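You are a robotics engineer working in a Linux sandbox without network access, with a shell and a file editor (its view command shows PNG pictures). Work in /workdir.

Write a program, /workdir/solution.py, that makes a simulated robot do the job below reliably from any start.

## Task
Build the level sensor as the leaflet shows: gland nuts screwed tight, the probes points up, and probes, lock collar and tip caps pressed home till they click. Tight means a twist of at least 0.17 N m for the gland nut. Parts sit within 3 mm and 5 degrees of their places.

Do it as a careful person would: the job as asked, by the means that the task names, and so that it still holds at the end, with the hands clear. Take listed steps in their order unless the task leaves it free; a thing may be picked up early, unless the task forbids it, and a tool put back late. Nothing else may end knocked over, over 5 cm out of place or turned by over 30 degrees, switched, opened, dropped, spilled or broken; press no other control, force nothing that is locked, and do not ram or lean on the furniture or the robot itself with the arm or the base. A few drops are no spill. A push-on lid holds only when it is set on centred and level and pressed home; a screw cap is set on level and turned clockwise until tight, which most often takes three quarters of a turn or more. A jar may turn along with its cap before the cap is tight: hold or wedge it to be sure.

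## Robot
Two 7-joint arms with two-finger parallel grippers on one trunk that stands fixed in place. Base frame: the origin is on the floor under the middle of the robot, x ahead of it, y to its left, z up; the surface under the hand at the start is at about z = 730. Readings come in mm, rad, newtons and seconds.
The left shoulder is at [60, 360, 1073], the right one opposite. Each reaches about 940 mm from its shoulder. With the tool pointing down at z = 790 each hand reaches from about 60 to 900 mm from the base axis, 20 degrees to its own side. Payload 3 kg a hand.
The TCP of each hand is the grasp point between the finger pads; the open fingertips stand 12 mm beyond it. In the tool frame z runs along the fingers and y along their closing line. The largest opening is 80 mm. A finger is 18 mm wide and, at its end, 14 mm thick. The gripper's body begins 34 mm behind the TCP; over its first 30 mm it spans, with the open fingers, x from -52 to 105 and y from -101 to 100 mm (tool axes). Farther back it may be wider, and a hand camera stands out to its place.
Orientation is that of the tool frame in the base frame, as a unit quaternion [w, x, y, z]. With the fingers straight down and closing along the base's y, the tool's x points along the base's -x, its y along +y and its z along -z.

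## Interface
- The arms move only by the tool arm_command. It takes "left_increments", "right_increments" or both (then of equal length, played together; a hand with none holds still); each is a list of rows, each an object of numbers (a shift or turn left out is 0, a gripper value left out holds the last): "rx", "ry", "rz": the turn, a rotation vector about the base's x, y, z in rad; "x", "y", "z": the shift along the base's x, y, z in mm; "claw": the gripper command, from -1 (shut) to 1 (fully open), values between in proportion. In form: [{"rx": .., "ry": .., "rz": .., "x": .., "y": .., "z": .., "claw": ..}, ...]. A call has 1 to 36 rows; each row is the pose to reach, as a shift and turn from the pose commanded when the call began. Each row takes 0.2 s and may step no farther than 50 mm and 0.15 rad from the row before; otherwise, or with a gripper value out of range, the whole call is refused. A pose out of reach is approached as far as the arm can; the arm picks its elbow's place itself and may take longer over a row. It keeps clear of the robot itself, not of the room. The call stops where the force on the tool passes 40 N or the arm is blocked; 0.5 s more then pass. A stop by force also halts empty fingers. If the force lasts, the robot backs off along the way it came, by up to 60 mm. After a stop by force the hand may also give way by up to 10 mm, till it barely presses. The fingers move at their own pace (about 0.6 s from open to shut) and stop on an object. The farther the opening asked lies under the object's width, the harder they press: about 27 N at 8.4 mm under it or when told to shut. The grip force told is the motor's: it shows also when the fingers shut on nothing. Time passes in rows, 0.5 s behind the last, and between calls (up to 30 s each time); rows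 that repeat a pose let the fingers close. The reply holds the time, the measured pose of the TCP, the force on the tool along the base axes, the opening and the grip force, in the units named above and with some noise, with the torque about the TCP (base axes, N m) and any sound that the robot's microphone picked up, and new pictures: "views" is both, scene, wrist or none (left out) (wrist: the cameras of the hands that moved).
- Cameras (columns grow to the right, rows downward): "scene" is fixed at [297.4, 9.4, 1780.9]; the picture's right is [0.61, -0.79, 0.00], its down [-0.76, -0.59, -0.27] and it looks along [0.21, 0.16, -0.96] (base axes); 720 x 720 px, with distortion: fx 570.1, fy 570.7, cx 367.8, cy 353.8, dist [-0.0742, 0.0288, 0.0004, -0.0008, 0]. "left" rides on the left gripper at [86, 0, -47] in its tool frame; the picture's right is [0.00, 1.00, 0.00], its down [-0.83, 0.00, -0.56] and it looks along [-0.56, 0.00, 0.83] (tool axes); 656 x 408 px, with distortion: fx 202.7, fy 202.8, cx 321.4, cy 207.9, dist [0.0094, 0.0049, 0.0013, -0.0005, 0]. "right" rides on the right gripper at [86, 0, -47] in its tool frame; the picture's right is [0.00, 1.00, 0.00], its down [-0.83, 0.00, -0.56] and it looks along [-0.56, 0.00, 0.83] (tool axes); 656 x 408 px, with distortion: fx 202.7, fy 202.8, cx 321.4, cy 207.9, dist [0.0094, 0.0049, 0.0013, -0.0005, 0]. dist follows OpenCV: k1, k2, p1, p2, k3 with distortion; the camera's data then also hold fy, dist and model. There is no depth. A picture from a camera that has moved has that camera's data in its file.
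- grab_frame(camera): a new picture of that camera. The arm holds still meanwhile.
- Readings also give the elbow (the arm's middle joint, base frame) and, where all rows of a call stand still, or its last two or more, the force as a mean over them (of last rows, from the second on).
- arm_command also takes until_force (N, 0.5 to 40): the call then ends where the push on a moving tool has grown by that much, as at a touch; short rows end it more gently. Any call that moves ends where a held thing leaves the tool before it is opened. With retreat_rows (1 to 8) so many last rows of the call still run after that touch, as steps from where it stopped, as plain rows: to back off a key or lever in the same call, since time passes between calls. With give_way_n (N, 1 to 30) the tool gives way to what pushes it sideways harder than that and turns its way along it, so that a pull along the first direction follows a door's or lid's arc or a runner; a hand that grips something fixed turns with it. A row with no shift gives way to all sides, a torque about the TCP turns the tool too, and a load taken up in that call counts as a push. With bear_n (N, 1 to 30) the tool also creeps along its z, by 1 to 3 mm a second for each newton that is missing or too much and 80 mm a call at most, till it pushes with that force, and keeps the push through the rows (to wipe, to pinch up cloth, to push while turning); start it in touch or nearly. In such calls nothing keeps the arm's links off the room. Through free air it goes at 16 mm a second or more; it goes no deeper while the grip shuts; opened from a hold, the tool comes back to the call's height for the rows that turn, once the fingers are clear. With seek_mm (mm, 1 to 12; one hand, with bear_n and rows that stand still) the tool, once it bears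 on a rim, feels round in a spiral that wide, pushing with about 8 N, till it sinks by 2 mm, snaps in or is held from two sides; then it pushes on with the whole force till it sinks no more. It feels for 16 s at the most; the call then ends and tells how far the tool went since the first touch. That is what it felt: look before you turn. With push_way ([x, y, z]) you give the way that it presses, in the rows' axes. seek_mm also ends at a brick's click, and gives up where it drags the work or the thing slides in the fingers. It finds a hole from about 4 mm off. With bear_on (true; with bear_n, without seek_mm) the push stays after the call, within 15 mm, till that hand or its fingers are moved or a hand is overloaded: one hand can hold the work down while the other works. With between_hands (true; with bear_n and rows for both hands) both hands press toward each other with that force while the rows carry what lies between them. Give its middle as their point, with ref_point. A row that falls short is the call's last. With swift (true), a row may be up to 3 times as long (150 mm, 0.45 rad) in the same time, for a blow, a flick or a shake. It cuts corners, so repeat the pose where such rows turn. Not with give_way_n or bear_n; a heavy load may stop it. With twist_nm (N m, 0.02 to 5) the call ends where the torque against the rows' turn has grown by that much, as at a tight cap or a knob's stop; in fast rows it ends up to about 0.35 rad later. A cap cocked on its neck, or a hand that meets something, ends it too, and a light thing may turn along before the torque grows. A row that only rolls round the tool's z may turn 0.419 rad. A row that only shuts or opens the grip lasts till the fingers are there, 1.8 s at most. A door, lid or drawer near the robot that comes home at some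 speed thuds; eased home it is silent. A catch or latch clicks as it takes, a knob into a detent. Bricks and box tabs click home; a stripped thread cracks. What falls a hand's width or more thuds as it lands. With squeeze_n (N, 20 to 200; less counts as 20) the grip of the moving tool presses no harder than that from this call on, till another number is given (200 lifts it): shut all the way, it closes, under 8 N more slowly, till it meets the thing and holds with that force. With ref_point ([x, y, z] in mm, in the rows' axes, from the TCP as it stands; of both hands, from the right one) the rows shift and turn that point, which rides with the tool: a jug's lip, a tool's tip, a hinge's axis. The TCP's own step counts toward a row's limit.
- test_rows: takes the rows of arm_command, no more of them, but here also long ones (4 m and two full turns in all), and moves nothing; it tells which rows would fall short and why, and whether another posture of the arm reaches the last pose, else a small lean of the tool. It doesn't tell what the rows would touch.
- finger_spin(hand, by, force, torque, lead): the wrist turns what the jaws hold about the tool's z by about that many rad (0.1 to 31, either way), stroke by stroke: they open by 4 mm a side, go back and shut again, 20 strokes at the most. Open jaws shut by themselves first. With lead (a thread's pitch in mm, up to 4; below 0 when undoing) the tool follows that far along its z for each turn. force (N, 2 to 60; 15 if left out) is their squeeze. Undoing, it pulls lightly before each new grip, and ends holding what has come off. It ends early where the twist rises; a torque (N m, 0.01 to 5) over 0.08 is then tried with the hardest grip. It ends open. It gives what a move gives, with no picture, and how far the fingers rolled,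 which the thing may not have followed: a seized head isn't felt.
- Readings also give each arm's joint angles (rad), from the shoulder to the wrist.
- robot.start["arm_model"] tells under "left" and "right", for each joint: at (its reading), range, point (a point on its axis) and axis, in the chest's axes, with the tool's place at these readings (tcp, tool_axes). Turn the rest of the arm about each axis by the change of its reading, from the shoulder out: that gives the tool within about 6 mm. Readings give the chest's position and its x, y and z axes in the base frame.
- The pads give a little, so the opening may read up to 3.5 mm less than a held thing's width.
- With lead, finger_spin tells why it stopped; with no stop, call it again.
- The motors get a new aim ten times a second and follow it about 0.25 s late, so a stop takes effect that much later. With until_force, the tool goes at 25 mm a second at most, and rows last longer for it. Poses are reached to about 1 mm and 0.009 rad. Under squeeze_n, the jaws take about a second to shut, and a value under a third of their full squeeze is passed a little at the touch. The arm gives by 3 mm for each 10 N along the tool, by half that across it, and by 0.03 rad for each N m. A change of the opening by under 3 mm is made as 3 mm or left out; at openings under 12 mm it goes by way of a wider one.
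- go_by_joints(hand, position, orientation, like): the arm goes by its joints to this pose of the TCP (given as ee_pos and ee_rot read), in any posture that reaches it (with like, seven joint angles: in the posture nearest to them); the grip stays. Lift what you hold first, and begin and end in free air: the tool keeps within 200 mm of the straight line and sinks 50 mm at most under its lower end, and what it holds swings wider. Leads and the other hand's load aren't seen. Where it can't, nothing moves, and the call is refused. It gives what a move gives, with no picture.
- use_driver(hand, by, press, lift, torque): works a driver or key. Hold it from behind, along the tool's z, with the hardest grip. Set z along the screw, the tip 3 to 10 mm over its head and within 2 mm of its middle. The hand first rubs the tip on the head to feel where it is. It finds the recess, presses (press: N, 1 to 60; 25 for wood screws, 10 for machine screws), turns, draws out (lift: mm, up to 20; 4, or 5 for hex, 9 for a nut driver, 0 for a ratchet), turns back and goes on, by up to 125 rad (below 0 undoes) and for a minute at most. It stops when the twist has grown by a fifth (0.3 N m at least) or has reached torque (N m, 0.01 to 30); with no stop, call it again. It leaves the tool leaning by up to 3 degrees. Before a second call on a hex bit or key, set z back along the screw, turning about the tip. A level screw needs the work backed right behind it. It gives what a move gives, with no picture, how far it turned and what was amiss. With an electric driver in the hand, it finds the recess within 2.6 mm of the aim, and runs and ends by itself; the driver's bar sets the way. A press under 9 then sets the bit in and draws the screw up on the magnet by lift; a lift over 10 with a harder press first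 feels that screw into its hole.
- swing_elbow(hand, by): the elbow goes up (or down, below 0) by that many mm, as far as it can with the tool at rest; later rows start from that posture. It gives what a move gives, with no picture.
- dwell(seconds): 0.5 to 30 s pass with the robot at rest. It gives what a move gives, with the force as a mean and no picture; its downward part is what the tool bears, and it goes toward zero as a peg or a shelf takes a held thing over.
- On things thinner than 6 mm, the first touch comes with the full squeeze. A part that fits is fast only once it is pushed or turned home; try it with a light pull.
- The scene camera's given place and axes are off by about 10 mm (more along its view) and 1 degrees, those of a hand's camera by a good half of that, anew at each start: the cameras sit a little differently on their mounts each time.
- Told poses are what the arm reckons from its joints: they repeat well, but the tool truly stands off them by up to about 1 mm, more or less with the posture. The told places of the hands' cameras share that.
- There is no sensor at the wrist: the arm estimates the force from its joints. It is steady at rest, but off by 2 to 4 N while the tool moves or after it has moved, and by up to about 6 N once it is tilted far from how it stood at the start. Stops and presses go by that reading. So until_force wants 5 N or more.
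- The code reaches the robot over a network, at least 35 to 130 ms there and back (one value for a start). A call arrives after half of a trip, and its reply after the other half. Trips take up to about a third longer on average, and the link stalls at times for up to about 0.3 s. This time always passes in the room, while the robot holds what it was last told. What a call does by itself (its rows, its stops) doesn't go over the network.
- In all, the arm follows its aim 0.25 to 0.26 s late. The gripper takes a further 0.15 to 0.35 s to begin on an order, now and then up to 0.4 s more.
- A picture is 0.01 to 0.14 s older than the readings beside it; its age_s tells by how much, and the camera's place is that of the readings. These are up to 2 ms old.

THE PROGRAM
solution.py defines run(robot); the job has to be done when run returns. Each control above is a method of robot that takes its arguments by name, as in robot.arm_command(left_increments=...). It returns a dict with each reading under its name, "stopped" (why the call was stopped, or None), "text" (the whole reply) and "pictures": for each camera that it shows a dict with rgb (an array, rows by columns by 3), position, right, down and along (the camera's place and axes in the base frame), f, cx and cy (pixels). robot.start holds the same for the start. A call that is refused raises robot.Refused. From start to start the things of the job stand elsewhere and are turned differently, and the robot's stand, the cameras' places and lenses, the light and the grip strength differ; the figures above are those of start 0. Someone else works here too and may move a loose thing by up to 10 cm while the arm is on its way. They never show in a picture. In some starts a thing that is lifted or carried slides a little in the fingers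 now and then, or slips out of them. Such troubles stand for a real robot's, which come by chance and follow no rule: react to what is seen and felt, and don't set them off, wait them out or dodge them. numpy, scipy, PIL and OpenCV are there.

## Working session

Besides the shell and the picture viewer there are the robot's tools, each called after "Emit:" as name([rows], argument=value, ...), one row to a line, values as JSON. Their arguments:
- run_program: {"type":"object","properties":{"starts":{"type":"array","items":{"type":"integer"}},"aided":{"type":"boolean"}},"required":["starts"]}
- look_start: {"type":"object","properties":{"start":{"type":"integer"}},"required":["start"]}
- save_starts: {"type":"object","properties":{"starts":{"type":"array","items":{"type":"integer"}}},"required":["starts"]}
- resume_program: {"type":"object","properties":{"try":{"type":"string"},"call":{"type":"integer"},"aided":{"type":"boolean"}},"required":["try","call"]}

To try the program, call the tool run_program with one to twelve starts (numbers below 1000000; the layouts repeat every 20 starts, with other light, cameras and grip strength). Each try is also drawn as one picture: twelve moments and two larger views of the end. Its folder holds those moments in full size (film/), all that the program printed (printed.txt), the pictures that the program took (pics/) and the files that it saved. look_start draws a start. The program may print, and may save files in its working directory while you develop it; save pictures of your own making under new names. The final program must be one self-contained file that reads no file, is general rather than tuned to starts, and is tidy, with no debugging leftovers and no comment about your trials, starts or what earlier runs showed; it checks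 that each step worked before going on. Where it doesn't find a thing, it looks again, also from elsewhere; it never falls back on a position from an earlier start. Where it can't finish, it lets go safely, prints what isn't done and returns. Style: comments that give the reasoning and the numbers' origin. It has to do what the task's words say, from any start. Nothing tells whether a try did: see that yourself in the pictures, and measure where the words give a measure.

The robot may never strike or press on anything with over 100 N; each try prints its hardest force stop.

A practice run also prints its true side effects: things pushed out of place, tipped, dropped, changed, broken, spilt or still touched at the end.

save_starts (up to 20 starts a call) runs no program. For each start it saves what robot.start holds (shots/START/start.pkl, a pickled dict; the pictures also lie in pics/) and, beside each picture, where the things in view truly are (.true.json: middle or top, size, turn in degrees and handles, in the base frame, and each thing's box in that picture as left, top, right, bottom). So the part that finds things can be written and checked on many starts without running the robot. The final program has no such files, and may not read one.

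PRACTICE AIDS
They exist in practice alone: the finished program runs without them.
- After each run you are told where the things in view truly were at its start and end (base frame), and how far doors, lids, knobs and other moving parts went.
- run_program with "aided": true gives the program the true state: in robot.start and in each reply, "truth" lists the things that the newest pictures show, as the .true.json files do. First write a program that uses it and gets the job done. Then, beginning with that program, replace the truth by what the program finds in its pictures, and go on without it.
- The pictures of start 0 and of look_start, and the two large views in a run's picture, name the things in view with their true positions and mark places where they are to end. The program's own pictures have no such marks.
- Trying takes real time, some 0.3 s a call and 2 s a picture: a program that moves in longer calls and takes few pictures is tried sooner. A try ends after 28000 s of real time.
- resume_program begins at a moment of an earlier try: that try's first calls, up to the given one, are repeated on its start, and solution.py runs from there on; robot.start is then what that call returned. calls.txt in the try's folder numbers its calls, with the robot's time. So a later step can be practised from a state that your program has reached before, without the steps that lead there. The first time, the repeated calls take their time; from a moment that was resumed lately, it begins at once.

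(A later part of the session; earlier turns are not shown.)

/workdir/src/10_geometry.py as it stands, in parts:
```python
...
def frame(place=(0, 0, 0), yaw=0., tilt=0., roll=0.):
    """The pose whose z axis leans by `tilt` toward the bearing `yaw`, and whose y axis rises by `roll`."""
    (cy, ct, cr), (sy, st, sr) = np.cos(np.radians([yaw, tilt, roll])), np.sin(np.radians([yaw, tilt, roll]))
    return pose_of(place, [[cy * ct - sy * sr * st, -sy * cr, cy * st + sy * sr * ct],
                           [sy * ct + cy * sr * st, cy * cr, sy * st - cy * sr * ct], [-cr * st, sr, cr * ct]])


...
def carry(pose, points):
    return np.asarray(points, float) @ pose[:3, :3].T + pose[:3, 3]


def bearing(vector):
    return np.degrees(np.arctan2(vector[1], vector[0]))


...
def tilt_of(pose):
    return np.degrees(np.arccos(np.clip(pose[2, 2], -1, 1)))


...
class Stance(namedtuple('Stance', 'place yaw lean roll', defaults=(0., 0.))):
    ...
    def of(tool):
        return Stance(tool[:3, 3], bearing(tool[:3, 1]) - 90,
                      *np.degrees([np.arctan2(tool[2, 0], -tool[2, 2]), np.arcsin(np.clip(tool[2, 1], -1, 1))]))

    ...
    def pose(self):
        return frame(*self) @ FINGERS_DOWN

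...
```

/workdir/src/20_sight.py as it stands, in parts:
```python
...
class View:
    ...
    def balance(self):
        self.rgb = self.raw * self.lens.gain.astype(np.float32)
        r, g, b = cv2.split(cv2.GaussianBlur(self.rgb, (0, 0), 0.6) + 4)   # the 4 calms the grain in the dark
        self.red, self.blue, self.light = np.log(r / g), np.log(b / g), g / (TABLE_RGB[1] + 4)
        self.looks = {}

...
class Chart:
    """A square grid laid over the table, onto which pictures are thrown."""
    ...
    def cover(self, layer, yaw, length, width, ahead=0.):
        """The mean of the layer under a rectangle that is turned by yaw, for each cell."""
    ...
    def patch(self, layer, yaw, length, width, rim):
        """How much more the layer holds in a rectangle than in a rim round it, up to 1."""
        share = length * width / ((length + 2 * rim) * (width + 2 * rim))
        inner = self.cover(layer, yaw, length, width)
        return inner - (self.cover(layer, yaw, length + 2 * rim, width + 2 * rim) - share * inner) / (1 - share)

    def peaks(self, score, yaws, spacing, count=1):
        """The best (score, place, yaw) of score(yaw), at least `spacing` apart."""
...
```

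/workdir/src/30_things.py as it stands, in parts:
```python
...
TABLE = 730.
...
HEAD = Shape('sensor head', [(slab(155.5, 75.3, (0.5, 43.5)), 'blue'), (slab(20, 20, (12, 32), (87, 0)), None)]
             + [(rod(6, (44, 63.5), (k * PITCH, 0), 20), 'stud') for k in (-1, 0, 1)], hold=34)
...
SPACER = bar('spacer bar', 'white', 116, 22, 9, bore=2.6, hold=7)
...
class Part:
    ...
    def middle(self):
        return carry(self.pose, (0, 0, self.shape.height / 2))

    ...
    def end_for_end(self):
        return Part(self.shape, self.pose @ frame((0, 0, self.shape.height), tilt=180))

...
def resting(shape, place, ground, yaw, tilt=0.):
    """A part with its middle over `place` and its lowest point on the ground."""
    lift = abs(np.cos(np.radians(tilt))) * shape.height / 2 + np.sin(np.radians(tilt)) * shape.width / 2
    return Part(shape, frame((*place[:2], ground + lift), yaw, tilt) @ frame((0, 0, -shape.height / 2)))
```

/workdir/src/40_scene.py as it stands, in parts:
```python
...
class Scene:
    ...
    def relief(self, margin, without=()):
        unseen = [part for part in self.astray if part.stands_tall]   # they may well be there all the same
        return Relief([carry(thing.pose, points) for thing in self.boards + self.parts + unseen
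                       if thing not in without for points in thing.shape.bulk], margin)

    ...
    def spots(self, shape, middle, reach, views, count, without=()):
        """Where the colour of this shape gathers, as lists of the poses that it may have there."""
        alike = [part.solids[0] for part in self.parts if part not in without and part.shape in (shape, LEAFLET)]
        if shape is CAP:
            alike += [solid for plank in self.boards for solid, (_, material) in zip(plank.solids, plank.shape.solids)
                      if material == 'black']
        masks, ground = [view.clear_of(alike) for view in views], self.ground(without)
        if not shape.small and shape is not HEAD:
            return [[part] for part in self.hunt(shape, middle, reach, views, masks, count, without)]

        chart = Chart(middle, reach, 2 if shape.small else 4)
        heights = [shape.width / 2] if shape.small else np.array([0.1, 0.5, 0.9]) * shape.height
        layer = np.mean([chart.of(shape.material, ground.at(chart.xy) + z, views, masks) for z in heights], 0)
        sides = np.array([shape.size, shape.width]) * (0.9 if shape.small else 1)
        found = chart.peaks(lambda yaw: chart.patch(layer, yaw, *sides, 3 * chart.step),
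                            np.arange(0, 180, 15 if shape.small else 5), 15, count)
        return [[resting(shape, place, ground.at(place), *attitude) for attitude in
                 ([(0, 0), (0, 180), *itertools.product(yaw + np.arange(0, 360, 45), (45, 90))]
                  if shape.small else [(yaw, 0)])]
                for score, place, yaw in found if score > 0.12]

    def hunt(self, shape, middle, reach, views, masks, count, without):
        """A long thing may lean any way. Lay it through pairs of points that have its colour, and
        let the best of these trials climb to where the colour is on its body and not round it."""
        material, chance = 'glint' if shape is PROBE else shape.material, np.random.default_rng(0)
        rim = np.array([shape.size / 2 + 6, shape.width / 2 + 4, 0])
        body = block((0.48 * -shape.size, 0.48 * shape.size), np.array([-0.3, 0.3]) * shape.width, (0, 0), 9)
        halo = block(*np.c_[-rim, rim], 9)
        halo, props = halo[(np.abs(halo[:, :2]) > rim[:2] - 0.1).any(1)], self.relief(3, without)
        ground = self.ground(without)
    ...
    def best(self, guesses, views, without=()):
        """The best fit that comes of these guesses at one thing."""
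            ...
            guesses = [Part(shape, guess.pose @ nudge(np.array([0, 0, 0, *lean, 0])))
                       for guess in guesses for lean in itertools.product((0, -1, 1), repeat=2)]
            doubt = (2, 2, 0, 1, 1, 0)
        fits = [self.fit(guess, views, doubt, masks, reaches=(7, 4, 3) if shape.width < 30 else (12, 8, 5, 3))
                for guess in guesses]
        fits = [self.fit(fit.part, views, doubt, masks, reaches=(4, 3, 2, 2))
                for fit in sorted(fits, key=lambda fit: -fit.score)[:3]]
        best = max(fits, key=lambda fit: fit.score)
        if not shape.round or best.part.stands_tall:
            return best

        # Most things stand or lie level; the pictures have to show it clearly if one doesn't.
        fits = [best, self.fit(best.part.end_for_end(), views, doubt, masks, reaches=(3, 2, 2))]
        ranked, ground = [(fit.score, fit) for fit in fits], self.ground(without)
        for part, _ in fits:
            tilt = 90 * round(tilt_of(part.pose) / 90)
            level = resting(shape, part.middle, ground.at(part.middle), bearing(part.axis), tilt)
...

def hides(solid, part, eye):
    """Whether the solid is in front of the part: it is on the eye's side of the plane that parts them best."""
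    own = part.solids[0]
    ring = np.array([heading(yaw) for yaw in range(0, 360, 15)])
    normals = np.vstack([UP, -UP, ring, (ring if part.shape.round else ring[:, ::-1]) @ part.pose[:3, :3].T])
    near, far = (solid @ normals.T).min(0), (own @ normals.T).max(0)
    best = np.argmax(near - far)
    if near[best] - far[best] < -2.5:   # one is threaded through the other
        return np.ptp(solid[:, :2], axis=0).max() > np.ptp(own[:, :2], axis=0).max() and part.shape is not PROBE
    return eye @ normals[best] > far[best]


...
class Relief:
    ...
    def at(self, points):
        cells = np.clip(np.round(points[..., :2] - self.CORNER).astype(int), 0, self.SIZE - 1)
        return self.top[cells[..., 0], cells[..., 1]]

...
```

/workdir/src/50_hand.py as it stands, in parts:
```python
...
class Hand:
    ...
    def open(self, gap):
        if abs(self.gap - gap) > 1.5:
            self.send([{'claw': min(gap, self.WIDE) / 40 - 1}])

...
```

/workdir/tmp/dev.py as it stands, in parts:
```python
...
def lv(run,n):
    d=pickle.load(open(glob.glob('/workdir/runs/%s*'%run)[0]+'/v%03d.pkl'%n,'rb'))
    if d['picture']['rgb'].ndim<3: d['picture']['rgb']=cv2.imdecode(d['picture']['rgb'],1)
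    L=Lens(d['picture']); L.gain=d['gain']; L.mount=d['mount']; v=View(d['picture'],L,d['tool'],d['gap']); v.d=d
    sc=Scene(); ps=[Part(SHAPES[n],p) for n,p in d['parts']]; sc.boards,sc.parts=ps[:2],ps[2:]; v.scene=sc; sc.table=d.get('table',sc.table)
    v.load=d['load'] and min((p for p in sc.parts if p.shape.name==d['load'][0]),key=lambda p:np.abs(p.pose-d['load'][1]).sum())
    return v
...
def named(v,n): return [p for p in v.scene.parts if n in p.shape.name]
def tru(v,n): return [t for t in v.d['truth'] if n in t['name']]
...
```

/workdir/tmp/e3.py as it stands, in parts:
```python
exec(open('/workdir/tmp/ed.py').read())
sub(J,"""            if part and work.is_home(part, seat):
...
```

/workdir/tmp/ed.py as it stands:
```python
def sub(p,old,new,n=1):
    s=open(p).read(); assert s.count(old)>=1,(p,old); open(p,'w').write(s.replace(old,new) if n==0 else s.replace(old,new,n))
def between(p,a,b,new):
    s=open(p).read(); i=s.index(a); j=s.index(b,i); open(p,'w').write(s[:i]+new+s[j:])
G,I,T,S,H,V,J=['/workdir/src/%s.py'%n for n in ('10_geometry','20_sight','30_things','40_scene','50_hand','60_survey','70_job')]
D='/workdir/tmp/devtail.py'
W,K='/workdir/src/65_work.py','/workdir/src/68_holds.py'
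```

View /workdir/tmp/a.png

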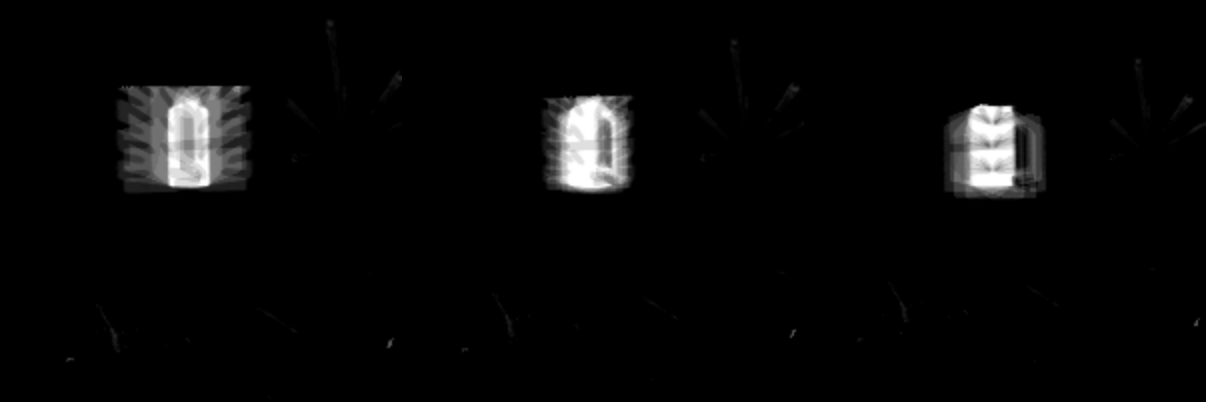

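```bash
cd /workdir; cat > tmp/e4.py <<'EOF'
exec(open('/workdir/tmp/ed.py').read())
between(S,"        chart = Chart(middle, reach, 2 if shape.small else 4)","    def hunt(","""        if shape is HEAD:   # slanting views smear it out; where all of them agree, it is
            chart = Chart(middle, reach, 4)
            layer = np.mean([chart.of('blue', TABLE + z, views, masks) for z in (4, 22, 40)], 0) ** 2
            found = chart.peaks(lambda yaw: chart.cover(layer, yaw, HEAD.length, HEAD.width), range(0, 180, 5), 15, count)
            return [[resting(HEAD, place, TABLE, yaw)] for score, place, yaw in found if score > 0.12]

        chart = Chart(middle, reach, 2)
        layer = chart.of(shape.material, ground.at(chart.xy) + shape.width / 2, views, masks)
        found = chart.peaks(lambda yaw: chart.patch(layer, yaw, 0.9 * shape.size, 0.9 * shape.width, 6),
                            range(0, 180, 15), 15, count)
        return [[resting(shape, place, ground.at(place), *attitude)
                 for attitude in [(0, 0), (0, 180), *itertools.product(yaw + np.arange(0, 360, 45), (45, 90))]]
                for score, place, yaw in found if score > 0.12]

""")
between(S,"        if not shape.round or best.part.stands_tall:","def hides(","""        if best.part.stands_tall:
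            return best

        # Most things stand or lie level; the pictures have to show it clearly if one doesn't.
        fits = [best] + [self.fit(best.part.end_for_end(), views, doubt, masks, reaches=(3, 2, 2))] * shape.round
        ranked = [(fit.score, fit) for fit in fits]
        ground = self.ground(without) if shape.small else self.relief(0.5, without)
        for part in [fit.part for fit in fits] + guesses * (len(guesses) == 1):
            tilt = 90 * round(tilt_of(part.pose) / 90) * shape.round
            under = ground.at(part.middle + (not shape.small) * 0.6 * (carry(part.pose, shape.skin) - part.middle))
            level = resting(shape, part.middle, under[under < part.middle[2] + 4].max(initial=TABLE),
                            bearing(part.axis if shape.round else part.pose[:, 0]), tilt)
            fit = self.fit(level, views, (3, 3, 0.7, 0, 0, 10), masks, reaches=(4, 3, 2, 2))
            if abs(fit.part.middle[2] - level.middle[2]) < 2.5:
                fit.part.pose[2, 3] = level.pose[2, 3]
            ranked.append((fit.score + ((0.06, 0.04, 0)[tilt // 90] if shape.round else 0.1), fit))
        ground = self.ground(without)
        return max(ranked, key=lambda pair: pair[0] - (pair[1].part.middle[2] < ground.at(pair[1].part.middle) - 2))[1]


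""")
EOF
python tmp/e4.py; cat > tmp/t34.py <<'EOF'
exec(open('/workdir/tmp/dev.py').read())
for run in sorted(glob.glob('/workdir/runs/01[67]_*')):
    run=run.split('/')[-1]
    vs=[lv(run,k) for k in range(1,11)]
    later={}
    for k in range(11,40):
        try: x=lv(run,k)
        except Exception: break
        later.setdefault(x.d['side'],x)
    for v in vs:
        o=later.get(v.d['side'],vs[-1] if v.d['side']=='left' else None)
        if o is None: continue
        v.lens.gain=o.lens.gain; v.lens.mount=o.lens.mount; v.balance()
    sc=vs[-1].scene; mid=(sc.boards[0].middle+sc.boards[1].middle)/2
    t=tru(vs[0],'head')
    print(run,t and (t[0]['centre'],t[0]['yaw']),[(f.part.middle.round(1),round(bearing(f.part.pose[:,0])),round(f.score,2)) for f in [sc.best(g,vs) for g in sc.spots(HEAD,mid,400,vs,2)]])
for ks in ((168,169),(172,173),(180,181),(184,185)):
    vs=[lv('017_start35',k) for k in ks]; sc=vs[0].scene; p=named(vs[0],'spacer')[0]
    p.pose=resting(SPACER,(524.3,187.4),TABLE,5).pose@frame(roll=7)
    f=sc.best([p],vs,[p]); print(ks,f.score,f.part.middle,tilt_of(f.part.pose))
EOF
python tmp/t34.py
```

```text
Traceback (most recent call last):
  File "/workdir/tmp/t34.py", line 16, in <module>
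    print(run,t and (t[0]['centre'],t[0]['yaw']),[(f.part.middle.round(1),round(bearing(f.part.pose[:,0])),round(f.score,2)) for f in [sc.best(g,vs) for g in sc.spots(HEAD,mid,400,vs,2)]])
                                                                                                                                       ~~~~~~~^^^^^^
  File "/workdir/src/40_scene.py", line 194, in best
    fits = [best] + [self.fit(best.part.end_for_end(), views, doubt, masks, reaches=(3, 2, 2))] * shape.round
                    ~~~~~~~~~~~~~~~~~~~~~~~~~~~~~~~~~~~~~~~~~~~~~~~~~~~~~~~~~~~~~~~~~~~~~~~~~~~~^~~~~~~~~~~~~
TypeError: can't multiply sequence by non-int of type 'numpy.bool'
```

```bash
cd /workdir; wc -l src/*.py
```

```text
     9 src/00_head.py
   120 src/10_geometry.py
   239 src/20_sight.py
   151 src/30_things.py
   296 src/40_scene.py
   287 src/50_hand.py
   238 src/60_survey.py
   110 src/65_work.py
    81 src/68_holds.py
   472 src/70_job.py
  2003 total
```

```bash
cd /workdir; cat src/00_head.py src/10_geometry.py src/20_sight.py
```

```text
"""Builds the level sensor as its leaflet shows.

The hand cameras are calibrated on the two boards, and every part is found by its
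colour and measured by fitting its shape to the edges in several pictures. The head
is stood where both arms reach it, and each part is brought by the hand that has the
best way to it. Each step goes round the same loop - look, pick, measure in the
fingers, feel the way in, fasten - till pictures, clicks and twist show the part home.
A part that has slipped or has been moved is searched for and taken as it lies.
"""
import itertools
import re
from collections import namedtuple
from contextlib import suppress
from functools import lru_cache

import cv2
import numpy as np
from scipy.ndimage import map_coordinates
from scipy.spatial.transform import Rotation

# ---------------------------------------------------------------------------
# Geometry. Lengths are in mm and angles in degrees; a pose is a 4 x 4 matrix.
# ---------------------------------------------------------------------------

UP = np.array([0., 0., 1.])
FINGERS_DOWN = np.diag([-1., 1., -1., 1.])


def pose_of(place, rotation=np.eye(3)):
    pose = np.eye(4)
    pose[:3, :3], pose[:3, 3] = rotation, place
    return pose


def frame(place=(0, 0, 0), yaw=0., tilt=0., roll=0.):
    """The pose whose z axis leans by `tilt` toward the bearing `yaw`, and whose y axis rises by `roll`."""
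    (cy, ct, cr), (sy, st, sr) = np.cos(np.radians([yaw, tilt, roll])), np.sin(np.radians([yaw, tilt, roll]))
    return pose_of(place, [[cy * ct - sy * sr * st, -sy * cr, cy * st + sy * sr * ct],
                           [sy * ct + cy * sr * st, cy * cr, sy * st - cy * sr * ct], [-cr * st, sr, cr * ct]])


def nudge(step):
    """The pose of a shift (mm) and a rotation vector (degrees)."""
    return pose_of(step[:3], cv2.Rodrigues(np.radians(step[3:6]))[0])


def inverse(pose):
    return pose_of(-pose[:3, 3] @ pose[:3, :3], pose[:3, :3].T)


def carry(pose, points):
    return np.asarray(points, float) @ pose[:3, :3].T + pose[:3, 3]


def bearing(vector):
    return np.degrees(np.arctan2(vector[1], vector[0]))


def heading(yaw):
    return frame(yaw=yaw)[:3, 0]


def tilt_of(pose):
    return np.degrees(np.arccos(np.clip(pose[2, 2], -1, 1)))


def wrap(angle, period=360):
    return (angle + period / 2) % period - period / 2


def apart(a, b):
    """The distance of two places as seen from above."""
    return np.hypot(a[0] - b[0], a[1] - b[1])


def spread(low, high, step):
    return np.linspace(low, high, int(np.ceil(abs(high - low) / step)) + 1)


def block(xs, ys, zs, step=1e9):
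    """Points on the edges and faces of a box, at most `step` apart."""
    grid = np.stack(np.meshgrid(*[spread(*ends, step) for ends in (xs, ys, zs)]), -1).reshape(-1, 3)
    return grid[((grid == grid.min(0)) | (grid == grid.max(0))).any(1)]


def slab(length, width, zs, at=(0, 0), step=1e9):
    return block((-length / 2, length / 2), (-width / 2, width / 2), zs, step) + (*at, 0)


def lathe(profile, at=(0, 0), sides=20):
    """Points on a body of revolution with this profile of (radius, height)."""
    angles = np.arange(sides) * 2 * np.pi / sides
    return np.vstack([np.c_[at[0] + r * np.cos(angles), at[1] + r * np.sin(angles), np.full(sides, z)]
                      for r, z in profile])


def rod(radius, zs, at=(0, 0), sides=12):
    return lathe([(radius, z) for z in zs], at, sides)


class Stance(namedtuple('Stance', 'place yaw lean roll', defaults=(0., 0.))):
    """A pose of the TCP. The camera looks along `yaw`, a positive `lean` raises it, and `roll` is the
    slope of the closing line. Unlike a matrix, the yaw keeps count of whole turns, as the wrist has to."""

    @staticmethod
    def of(tool):
        return Stance(tool[:3, 3], bearing(tool[:3, 1]) - 90,
                      *np.degrees([np.arctan2(tool[2, 0], -tool[2, 2]), np.arcsin(np.clip(tool[2, 1], -1, 1))]))

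    @property
    def pose(self):
        return frame(*self) @ FINGERS_DOWN

    def shifted(self, step):
        return self._replace(place=self.place + step)

    def raised(self, by):
        return self.shifted(UP * by)


def path_through(stances, shift, turn):
    """The way through these stances in even steps of at most `shift` and `turn`, without its start."""
    table = np.array([[*stance.place, *stance[1:]] for stance in stances])
    shifts, turns = np.linalg.norm(np.diff(table, axis=0).reshape(-1, 2, 3), axis=2).T
    ends = np.cumsum([0, *np.maximum(shifts / shift, turns / turn) + 1e-9])
    steps = np.array([np.interp(spread(0, ends[-1], 1)[1:], ends, column) for column in table.T]).T
    return [Stance(step[:3], *step[3:]) for step in steps]


# ---------------------------------------------------------------------------
# Seeing. Colours say roughly where a thing is; its outlines say exactly.
# ---------------------------------------------------------------------------

TABLE_RGB = np.array([100., 118., 98.])   # every camera is balanced to show the table so


def ramp(value, none, full):
    return np.clip((value - none) / (full - none), 0, 1)


def hue_near(view, red, blue, red_reach, blue_reach):
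    off = np.hypot((view.red - red) / red_reach, (view.blue - blue) / blue_reach)
    return ramp(off, 1.4, 0.6)


def glint(view):
    """Thin light lines: a probe that has fallen mirrors the ceiling. Table and wood are alike in this mix."""
    pale = cv2.GaussianBlur(view.rgb[..., ::2].min(2), (0, 0), 0.6)
    return ramp(cv2.morphologyEx(pale, cv2.MORPH_TOPHAT, cv2.getStructuringElement(cv2.MORPH_ELLIPSE, (11, 11))), 6, 30)


# How much each pixel looks like a material, from 0 to 1. red and blue are
# log(R/G) and log(B/G), which shade hardly changes; light is G over the table's G.
LOOKS = {
    'table': lambda v: hue_near(v, -0.17, -0.18, 0.11, 0.11) * ramp(v.light, 0.35, 0.55),
    'wood': lambda v: hue_near(v, 0.21, -0.43, 0.14, 0.17) * ramp(v.light, 0.5, 0.7),
    'white': lambda v: hue_near(v, 0.02, -0.07, 0.14, 0.15) * ramp(v.light, 0.9, 1.2),
    'steel': lambda v: hue_near(v, 0.02, -0.1, 0.11, 0.17) * ramp(v.light, 0.3, 0.5),
    'glint': glint,
    'blue': lambda v: ramp(v.blue - v.red, 0.15, 0.4),
    'rust': lambda v: hue_near(v, 0.8, -0.37, 0.3, 0.3),
    'brass': lambda v: (np.maximum(ramp(v.blue, -0.5, -0.65), ramp(v.blue, -0.2, -0.3) * ramp(v.light, 1.6, 1.8))
                        * ramp(v.red, -0.28, -0.15) * ramp(v.red + 0.35 * v.blue, 0.22, 0.12)),
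    'orange': lambda v: ramp(v.red + 0.35 * v.blue, 0.09, 0.18) * ramp(v.blue, -0.5, -0.62),
    'yellow': lambda v: ramp(v.blue, -0.8, -1.4) * ramp(abs(v.red - 0.25), 0.35, 0.2),
    'red': lambda v: ramp(v.red, 0.6, 1.0) * ramp(v.blue, -0.85, -0.6),
    'green': lambda v: ramp(v.red, -0.25, -0.55) * ramp(v.blue, -0.4, -0.65),
    'black': lambda v: (ramp(v.light, 0.68, 0.45) * ramp(v.red, 0.55, 0.35) * ramp(v.blue, -0.8, -0.55)
                        * np.maximum(ramp(v.red, -0.12, -0.03), ramp(v.light, 0.3, 0.18))),
}

# The mix of R, G and B that is higher inside an outline than around it. A mix is
# linear, so blur doesn't move the edge. None takes any step in colour.
EDGES = {
    'wood': (1, -1, 0), 'blue': (-1, 0, 1), 'black': (-0.4, -0.4, -0.2), 'white': (0, 0, 1),
    'rust': (1, -1, 0), 'orange': (1, -1, 0), 'red': (1, -1, 0), 'green': (-1, 0.7, -0.3),
    'yellow': (0.4, 0.4, -1), 'stud': (1, 0, -1), 'hole': (-0.4, -0.4, -0.2), 'steel': None, 'brass': None,
}


class Lens:
    """What is learnt about one hand's camera and holds for all its pictures."""

    def __init__(self, picture):
        self.matrix = np.array([[picture['f'], 0, picture['cx']], [0, picture['fy'], picture['cy']], [0, 0, 1.]])
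        self.size = picture['rgb'].shape[1::-1]
        self.maps = cv2.initUndistortRectifyMap(self.matrix, np.array(picture['dist'], float), None,
                                                self.matrix, self.size, cv2.CV_32FC1)
        self.gain = np.ones(3)
        self.mount = np.zeros(6)   # from the told place of the camera to the true one


class View:
    """An undistorted picture, with the pose and the opening of the hand that took it."""

    def __init__(self, picture, lens, tool, gap):
        self.lens, self.tool, self.gap = lens, tool, gap
        self.told = pose_of(picture['position'], np.array([picture[k] for k in ('right', 'down', 'along')]).T)
        self.raw = cv2.remap(picture['rgb'].astype(np.float32), *lens.maps, cv2.INTER_CUBIC,
                             borderMode=cv2.BORDER_REPLICATE).clip(0, 255)
        self.balance()

    def balance(self):
        self.rgb = self.raw * self.lens.gain.astype(np.float32)
        r, g, b = cv2.split(cv2.GaussianBlur(self.rgb, (0, 0), 0.6) + 4)   # the 4 calms the grain in the dark
        self.red, self.blue, self.light = np.log(r / g), np.log(b / g), g / (TABLE_RGB[1] + 4)
        self.looks = {}

    def look(self, material):
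        if material not in self.looks:
            self.looks[material] = LOOKS[material](self).astype(np.float32)
        return self.looks[material]

    def colours(self, pixels):
        return np.stack([sample(self.rgb[..., i], pixels) for i in range(3)], -1)

    def camera(self, mount=None):
        return self.told @ nudge(self.lens.mount if mount is None else mount)

    def project(self, points, mount=None):
        seen = carry(inverse(self.camera(mount)), points)
        seen[..., 2] = np.maximum(seen[..., 2], 5)
        return (seen @ self.lens.matrix.T)[..., :2] / seen[..., 2:]

    def paint(self, mask, points, value, rim=0):
        pixels = np.clip(self.project(points), -4000, 4000)
        hull = cv2.convexHull(np.round(pixels * 8).astype(np.int32))
        cv2.fillConvexPoly(mask, hull, value, cv2.LINE_8, 3)
        if rim:
            cv2.polylines(mask, [hull], True, value, 2 * rim, cv2.LINE_8, 3)

    def clear_of(self, pieces=(), fingers=True):
        """The mask of the pixels that show neither the hand nor these convex pieces."""
        mask = np.zeros(self.rgb.shape[:2], np.uint8)
        mask[5:-26, 7:-7] = 1   # the rims are made up by undistorting; the palm shows in the last rows
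        for box in finger_boxes(self.gap) if fingers else ():
            self.paint(mask, carry(self.tool, block(*box)), 0, 3)
        for piece in pieces:
            self.paint(mask, piece, 0, 2)
        return mask


def sample(image, pixels):
    return map_coordinates(image, [pixels[..., 1], pixels[..., 0]], order=1, mode='constant')


def likeness(material, points, views, masks, unseen=0.):
    """How much the points, a grid or a list of rows of them, look like the material in the views that show
    them. A thing that is nearer or farther falls on other points in each view, and so fades."""
    total = count = 0
    for view, mask in zip(views, masks):
        pixels = view.project(points).astype(np.float32)
        shown = cv2.remap(mask, pixels, None, cv2.INTER_NEAREST)
        total = total + shown * cv2.remap(view.look(material), pixels, None, cv2.INTER_LINEAR)
        count = count + shown
    return np.where(count, total / np.maximum(count, 1 + (len(views) > 2)), unseen).astype(np.float32)


Marks = namedtuple('Marks', 'first second share normal edge strong')


def trace(view, mask, pixels, material, reach):
    """Walk round the convex outline of `pixels` and find the picture's edge
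    within `reach` pixels of each step."""
    hull = cv2.convexHull(pixels.astype(np.float32), returnPoints=False)[:, 0]
    after = np.roll(hull, -1)
    sides = pixels[after] - pixels[hull]
    lengths = np.linalg.norm(sides, axis=1) + 1e-9
    ends = np.cumsum(lengths)
    count = int(np.clip(ends[-1] / 2, 12, 300))
    walked = (np.arange(count) + 0.5) * ends[-1] / count
    side = np.searchsorted(ends, walked)
    share = 1 - ((ends[side] - walked) / lengths[side])[:, None]
    spots = pixels[hull[side]] + share * sides[side]
    normals = sides[side][:, ::-1] * (1, -1) / lengths[side][:, None]
    shown = sample(mask, spots) > 0
    side, share, spots, normals = side[shown], share[shown], spots[shown], normals[shown]

    offsets = np.arange(-reach - 1.25, reach + 1.3, 0.5)
    across = spots[:, None] + offsets[:, None] * normals[:, None]
    colours = view.colours(across)
    steps, offsets = colours[:, :-3] - colours[:, 3:], offsets[:-3] + 0.75
    steps = np.linalg.norm(steps, axis=2) if EDGES[material] is None else steps @ EDGES[material]
    likely = steps * np.exp(-0.5 * (offsets / reach) ** 2)
    if material in LOOKS:   # an edge that has the right colour inside it, and there only, comes first
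        inside, outside = (sample(view.look(material), spots[:, None] + (offsets + by)[:, None] * normals[:, None])
                           for by in (-1.5, 2))
        likely *= (0.3 + inside) * (1.2 - outside)
    best = np.argmax(likely[:, 1:-1], axis=1) + 1
    before, peak, behind = (steps[np.arange(len(best)), best + i] for i in (-1, 0, 1))
    between = np.clip(0.5 * (before - behind) / np.minimum(before - 2 * peak + behind, -1e-6), -1, 1)
    edges = spots + (offsets[best] + 0.5 * between)[:, None] * normals
    return Marks(hull[side], after[side], share, normals, edges, peak > 6)   # the grain makes steps of up to 6


def adjust(outlines, doubt, views, masks, reaches=(6, 3, 2, 2)):
    """Find the numbers x for which outlines(x, view), a list of (pixels, material), lie on
    the edges in the views. x is expected within `doubt` of zero. Also returns how
    well the outlines in sight lie on an edge, from 0 to 1."""
    free = np.diag(np.array(doubt, float))[np.nonzero(doubt)]
    scaled = np.zeros(len(free))
    for reach in reaches:
        marks = [[trace(view, mask, pixels, material, reach) for pixels, material in outlines(scaled @ free, view)]
                 for view, mask in zip(views, masks)]
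        strong = np.concatenate([mark.strong for row in marks for mark in row])

        def misses(scaled):
            return np.concatenate([
                ((pixels[m.first] * (1 - m.share) + pixels[m.second] * m.share - m.edge) * m.normal).sum(1)
                for view, row in zip(views, marks) for (pixels, _), m in zip(outlines(scaled @ free, view), row)])

        miss = misses(scaled)
        slopes = np.array([(misses(scaled + probe) - miss) / 0.01 for probe in 0.01 * np.eye(len(free))]).T
        step = np.zeros(len(free))
        for _ in range(6):
            weights = strong / (1 + ((miss + slopes @ step) / (0.25 * reach)) ** 2)   # other things' edges count little
            step = -np.linalg.solve(slopes.T @ (slopes * weights[:, None]) + np.eye(len(free)),
                                    slopes.T @ (weights * miss) + scaled)
        scaled = scaled + step
    on_edge = strong / (1 + misses(scaled) ** 2)
    return scaled @ free, on_edge.sum() / max(len(on_edge), 20)


class Chart:
    """A square grid laid over the table, onto which pictures are thrown."""

    def __init__(self, middle, reach, step):
        self.step = step
        line = np.arange(-reach, reach + step / 2, step)
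        self.xy = np.stack(np.meshgrid(middle[0] + line, middle[1] + line, indexing='ij'), -1)

    def of(self, material, height, views, masks, unseen=0.):
        """How much each cell looks like the material if it lies at this height."""
        cells = np.dstack([self.xy, np.broadcast_to(height, self.xy.shape[:2])])
        return likeness(material, cells, views, masks, unseen)

    def cover(self, layer, yaw, length, width, ahead=0.):
        """The mean of the layer under a rectangle that is turned by yaw, for each cell."""
        half = int((abs(ahead) + np.hypot(length, width) / 2) / self.step) + 1
        along, across = carry(frame(yaw=-yaw), np.dstack([*np.mgrid[-half:half + 1, -half:half + 1] * self.step,
                                                          np.zeros((2 * half + 1,) * 2)])).transpose(2, 0, 1)[:2]
        kernel = (ramp(abs(along - ahead) - length / 2, self.step / 2, -self.step / 2)
                  * ramp(abs(across) - width / 2, self.step / 2, -self.step / 2))
        return cv2.filter2D(layer, -1, (kernel / kernel.sum()).astype(np.float32), borderType=cv2.BORDER_CONSTANT)

    def patch(self, layer, yaw, length, width, rim):
        """How much more the layer holds in a rectangle than in a rim round it, up to 1."""
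        share = length * width / ((length + 2 * rim) * (width + 2 * rim))
        inner = self.cover(layer, yaw, length, width)
        return inner - (self.cover(layer, yaw, length + 2 * rim, width + 2 * rim) - share * inner) / (1 - share)

    def peaks(self, score, yaws, spacing, count=1):
        """The best (score, place, yaw) of score(yaw), at least `spacing` apart."""
        scores = np.array([score(yaw) for yaw in yaws])
        best, found = scores.max(0), []
        for _ in range(count):
            cell = np.unravel_index(np.argmax(best), best.shape)
            found.append((best[cell], self.xy[cell], yaws[np.argmax(scores[:, cell[0], cell[1]])]))
            best = np.where(np.linalg.norm(self.xy - self.xy[cell], axis=2) < spacing, -9, best)
        return found


def finger_boxes(gap):
    """Each finger's end, its slant and its root as (xs, ys, zs) in tool axes."""
    steps = [((0, 14.3), (-6, 12)), ((7, 23), (-14, -6)), ((13, 32), (-34, -14))]
    return [((-9.5, 9.5), sorted(side * (gap / 2 + y) for y in ys), zs) for ys, zs in steps for side in (-1, 1)]
```

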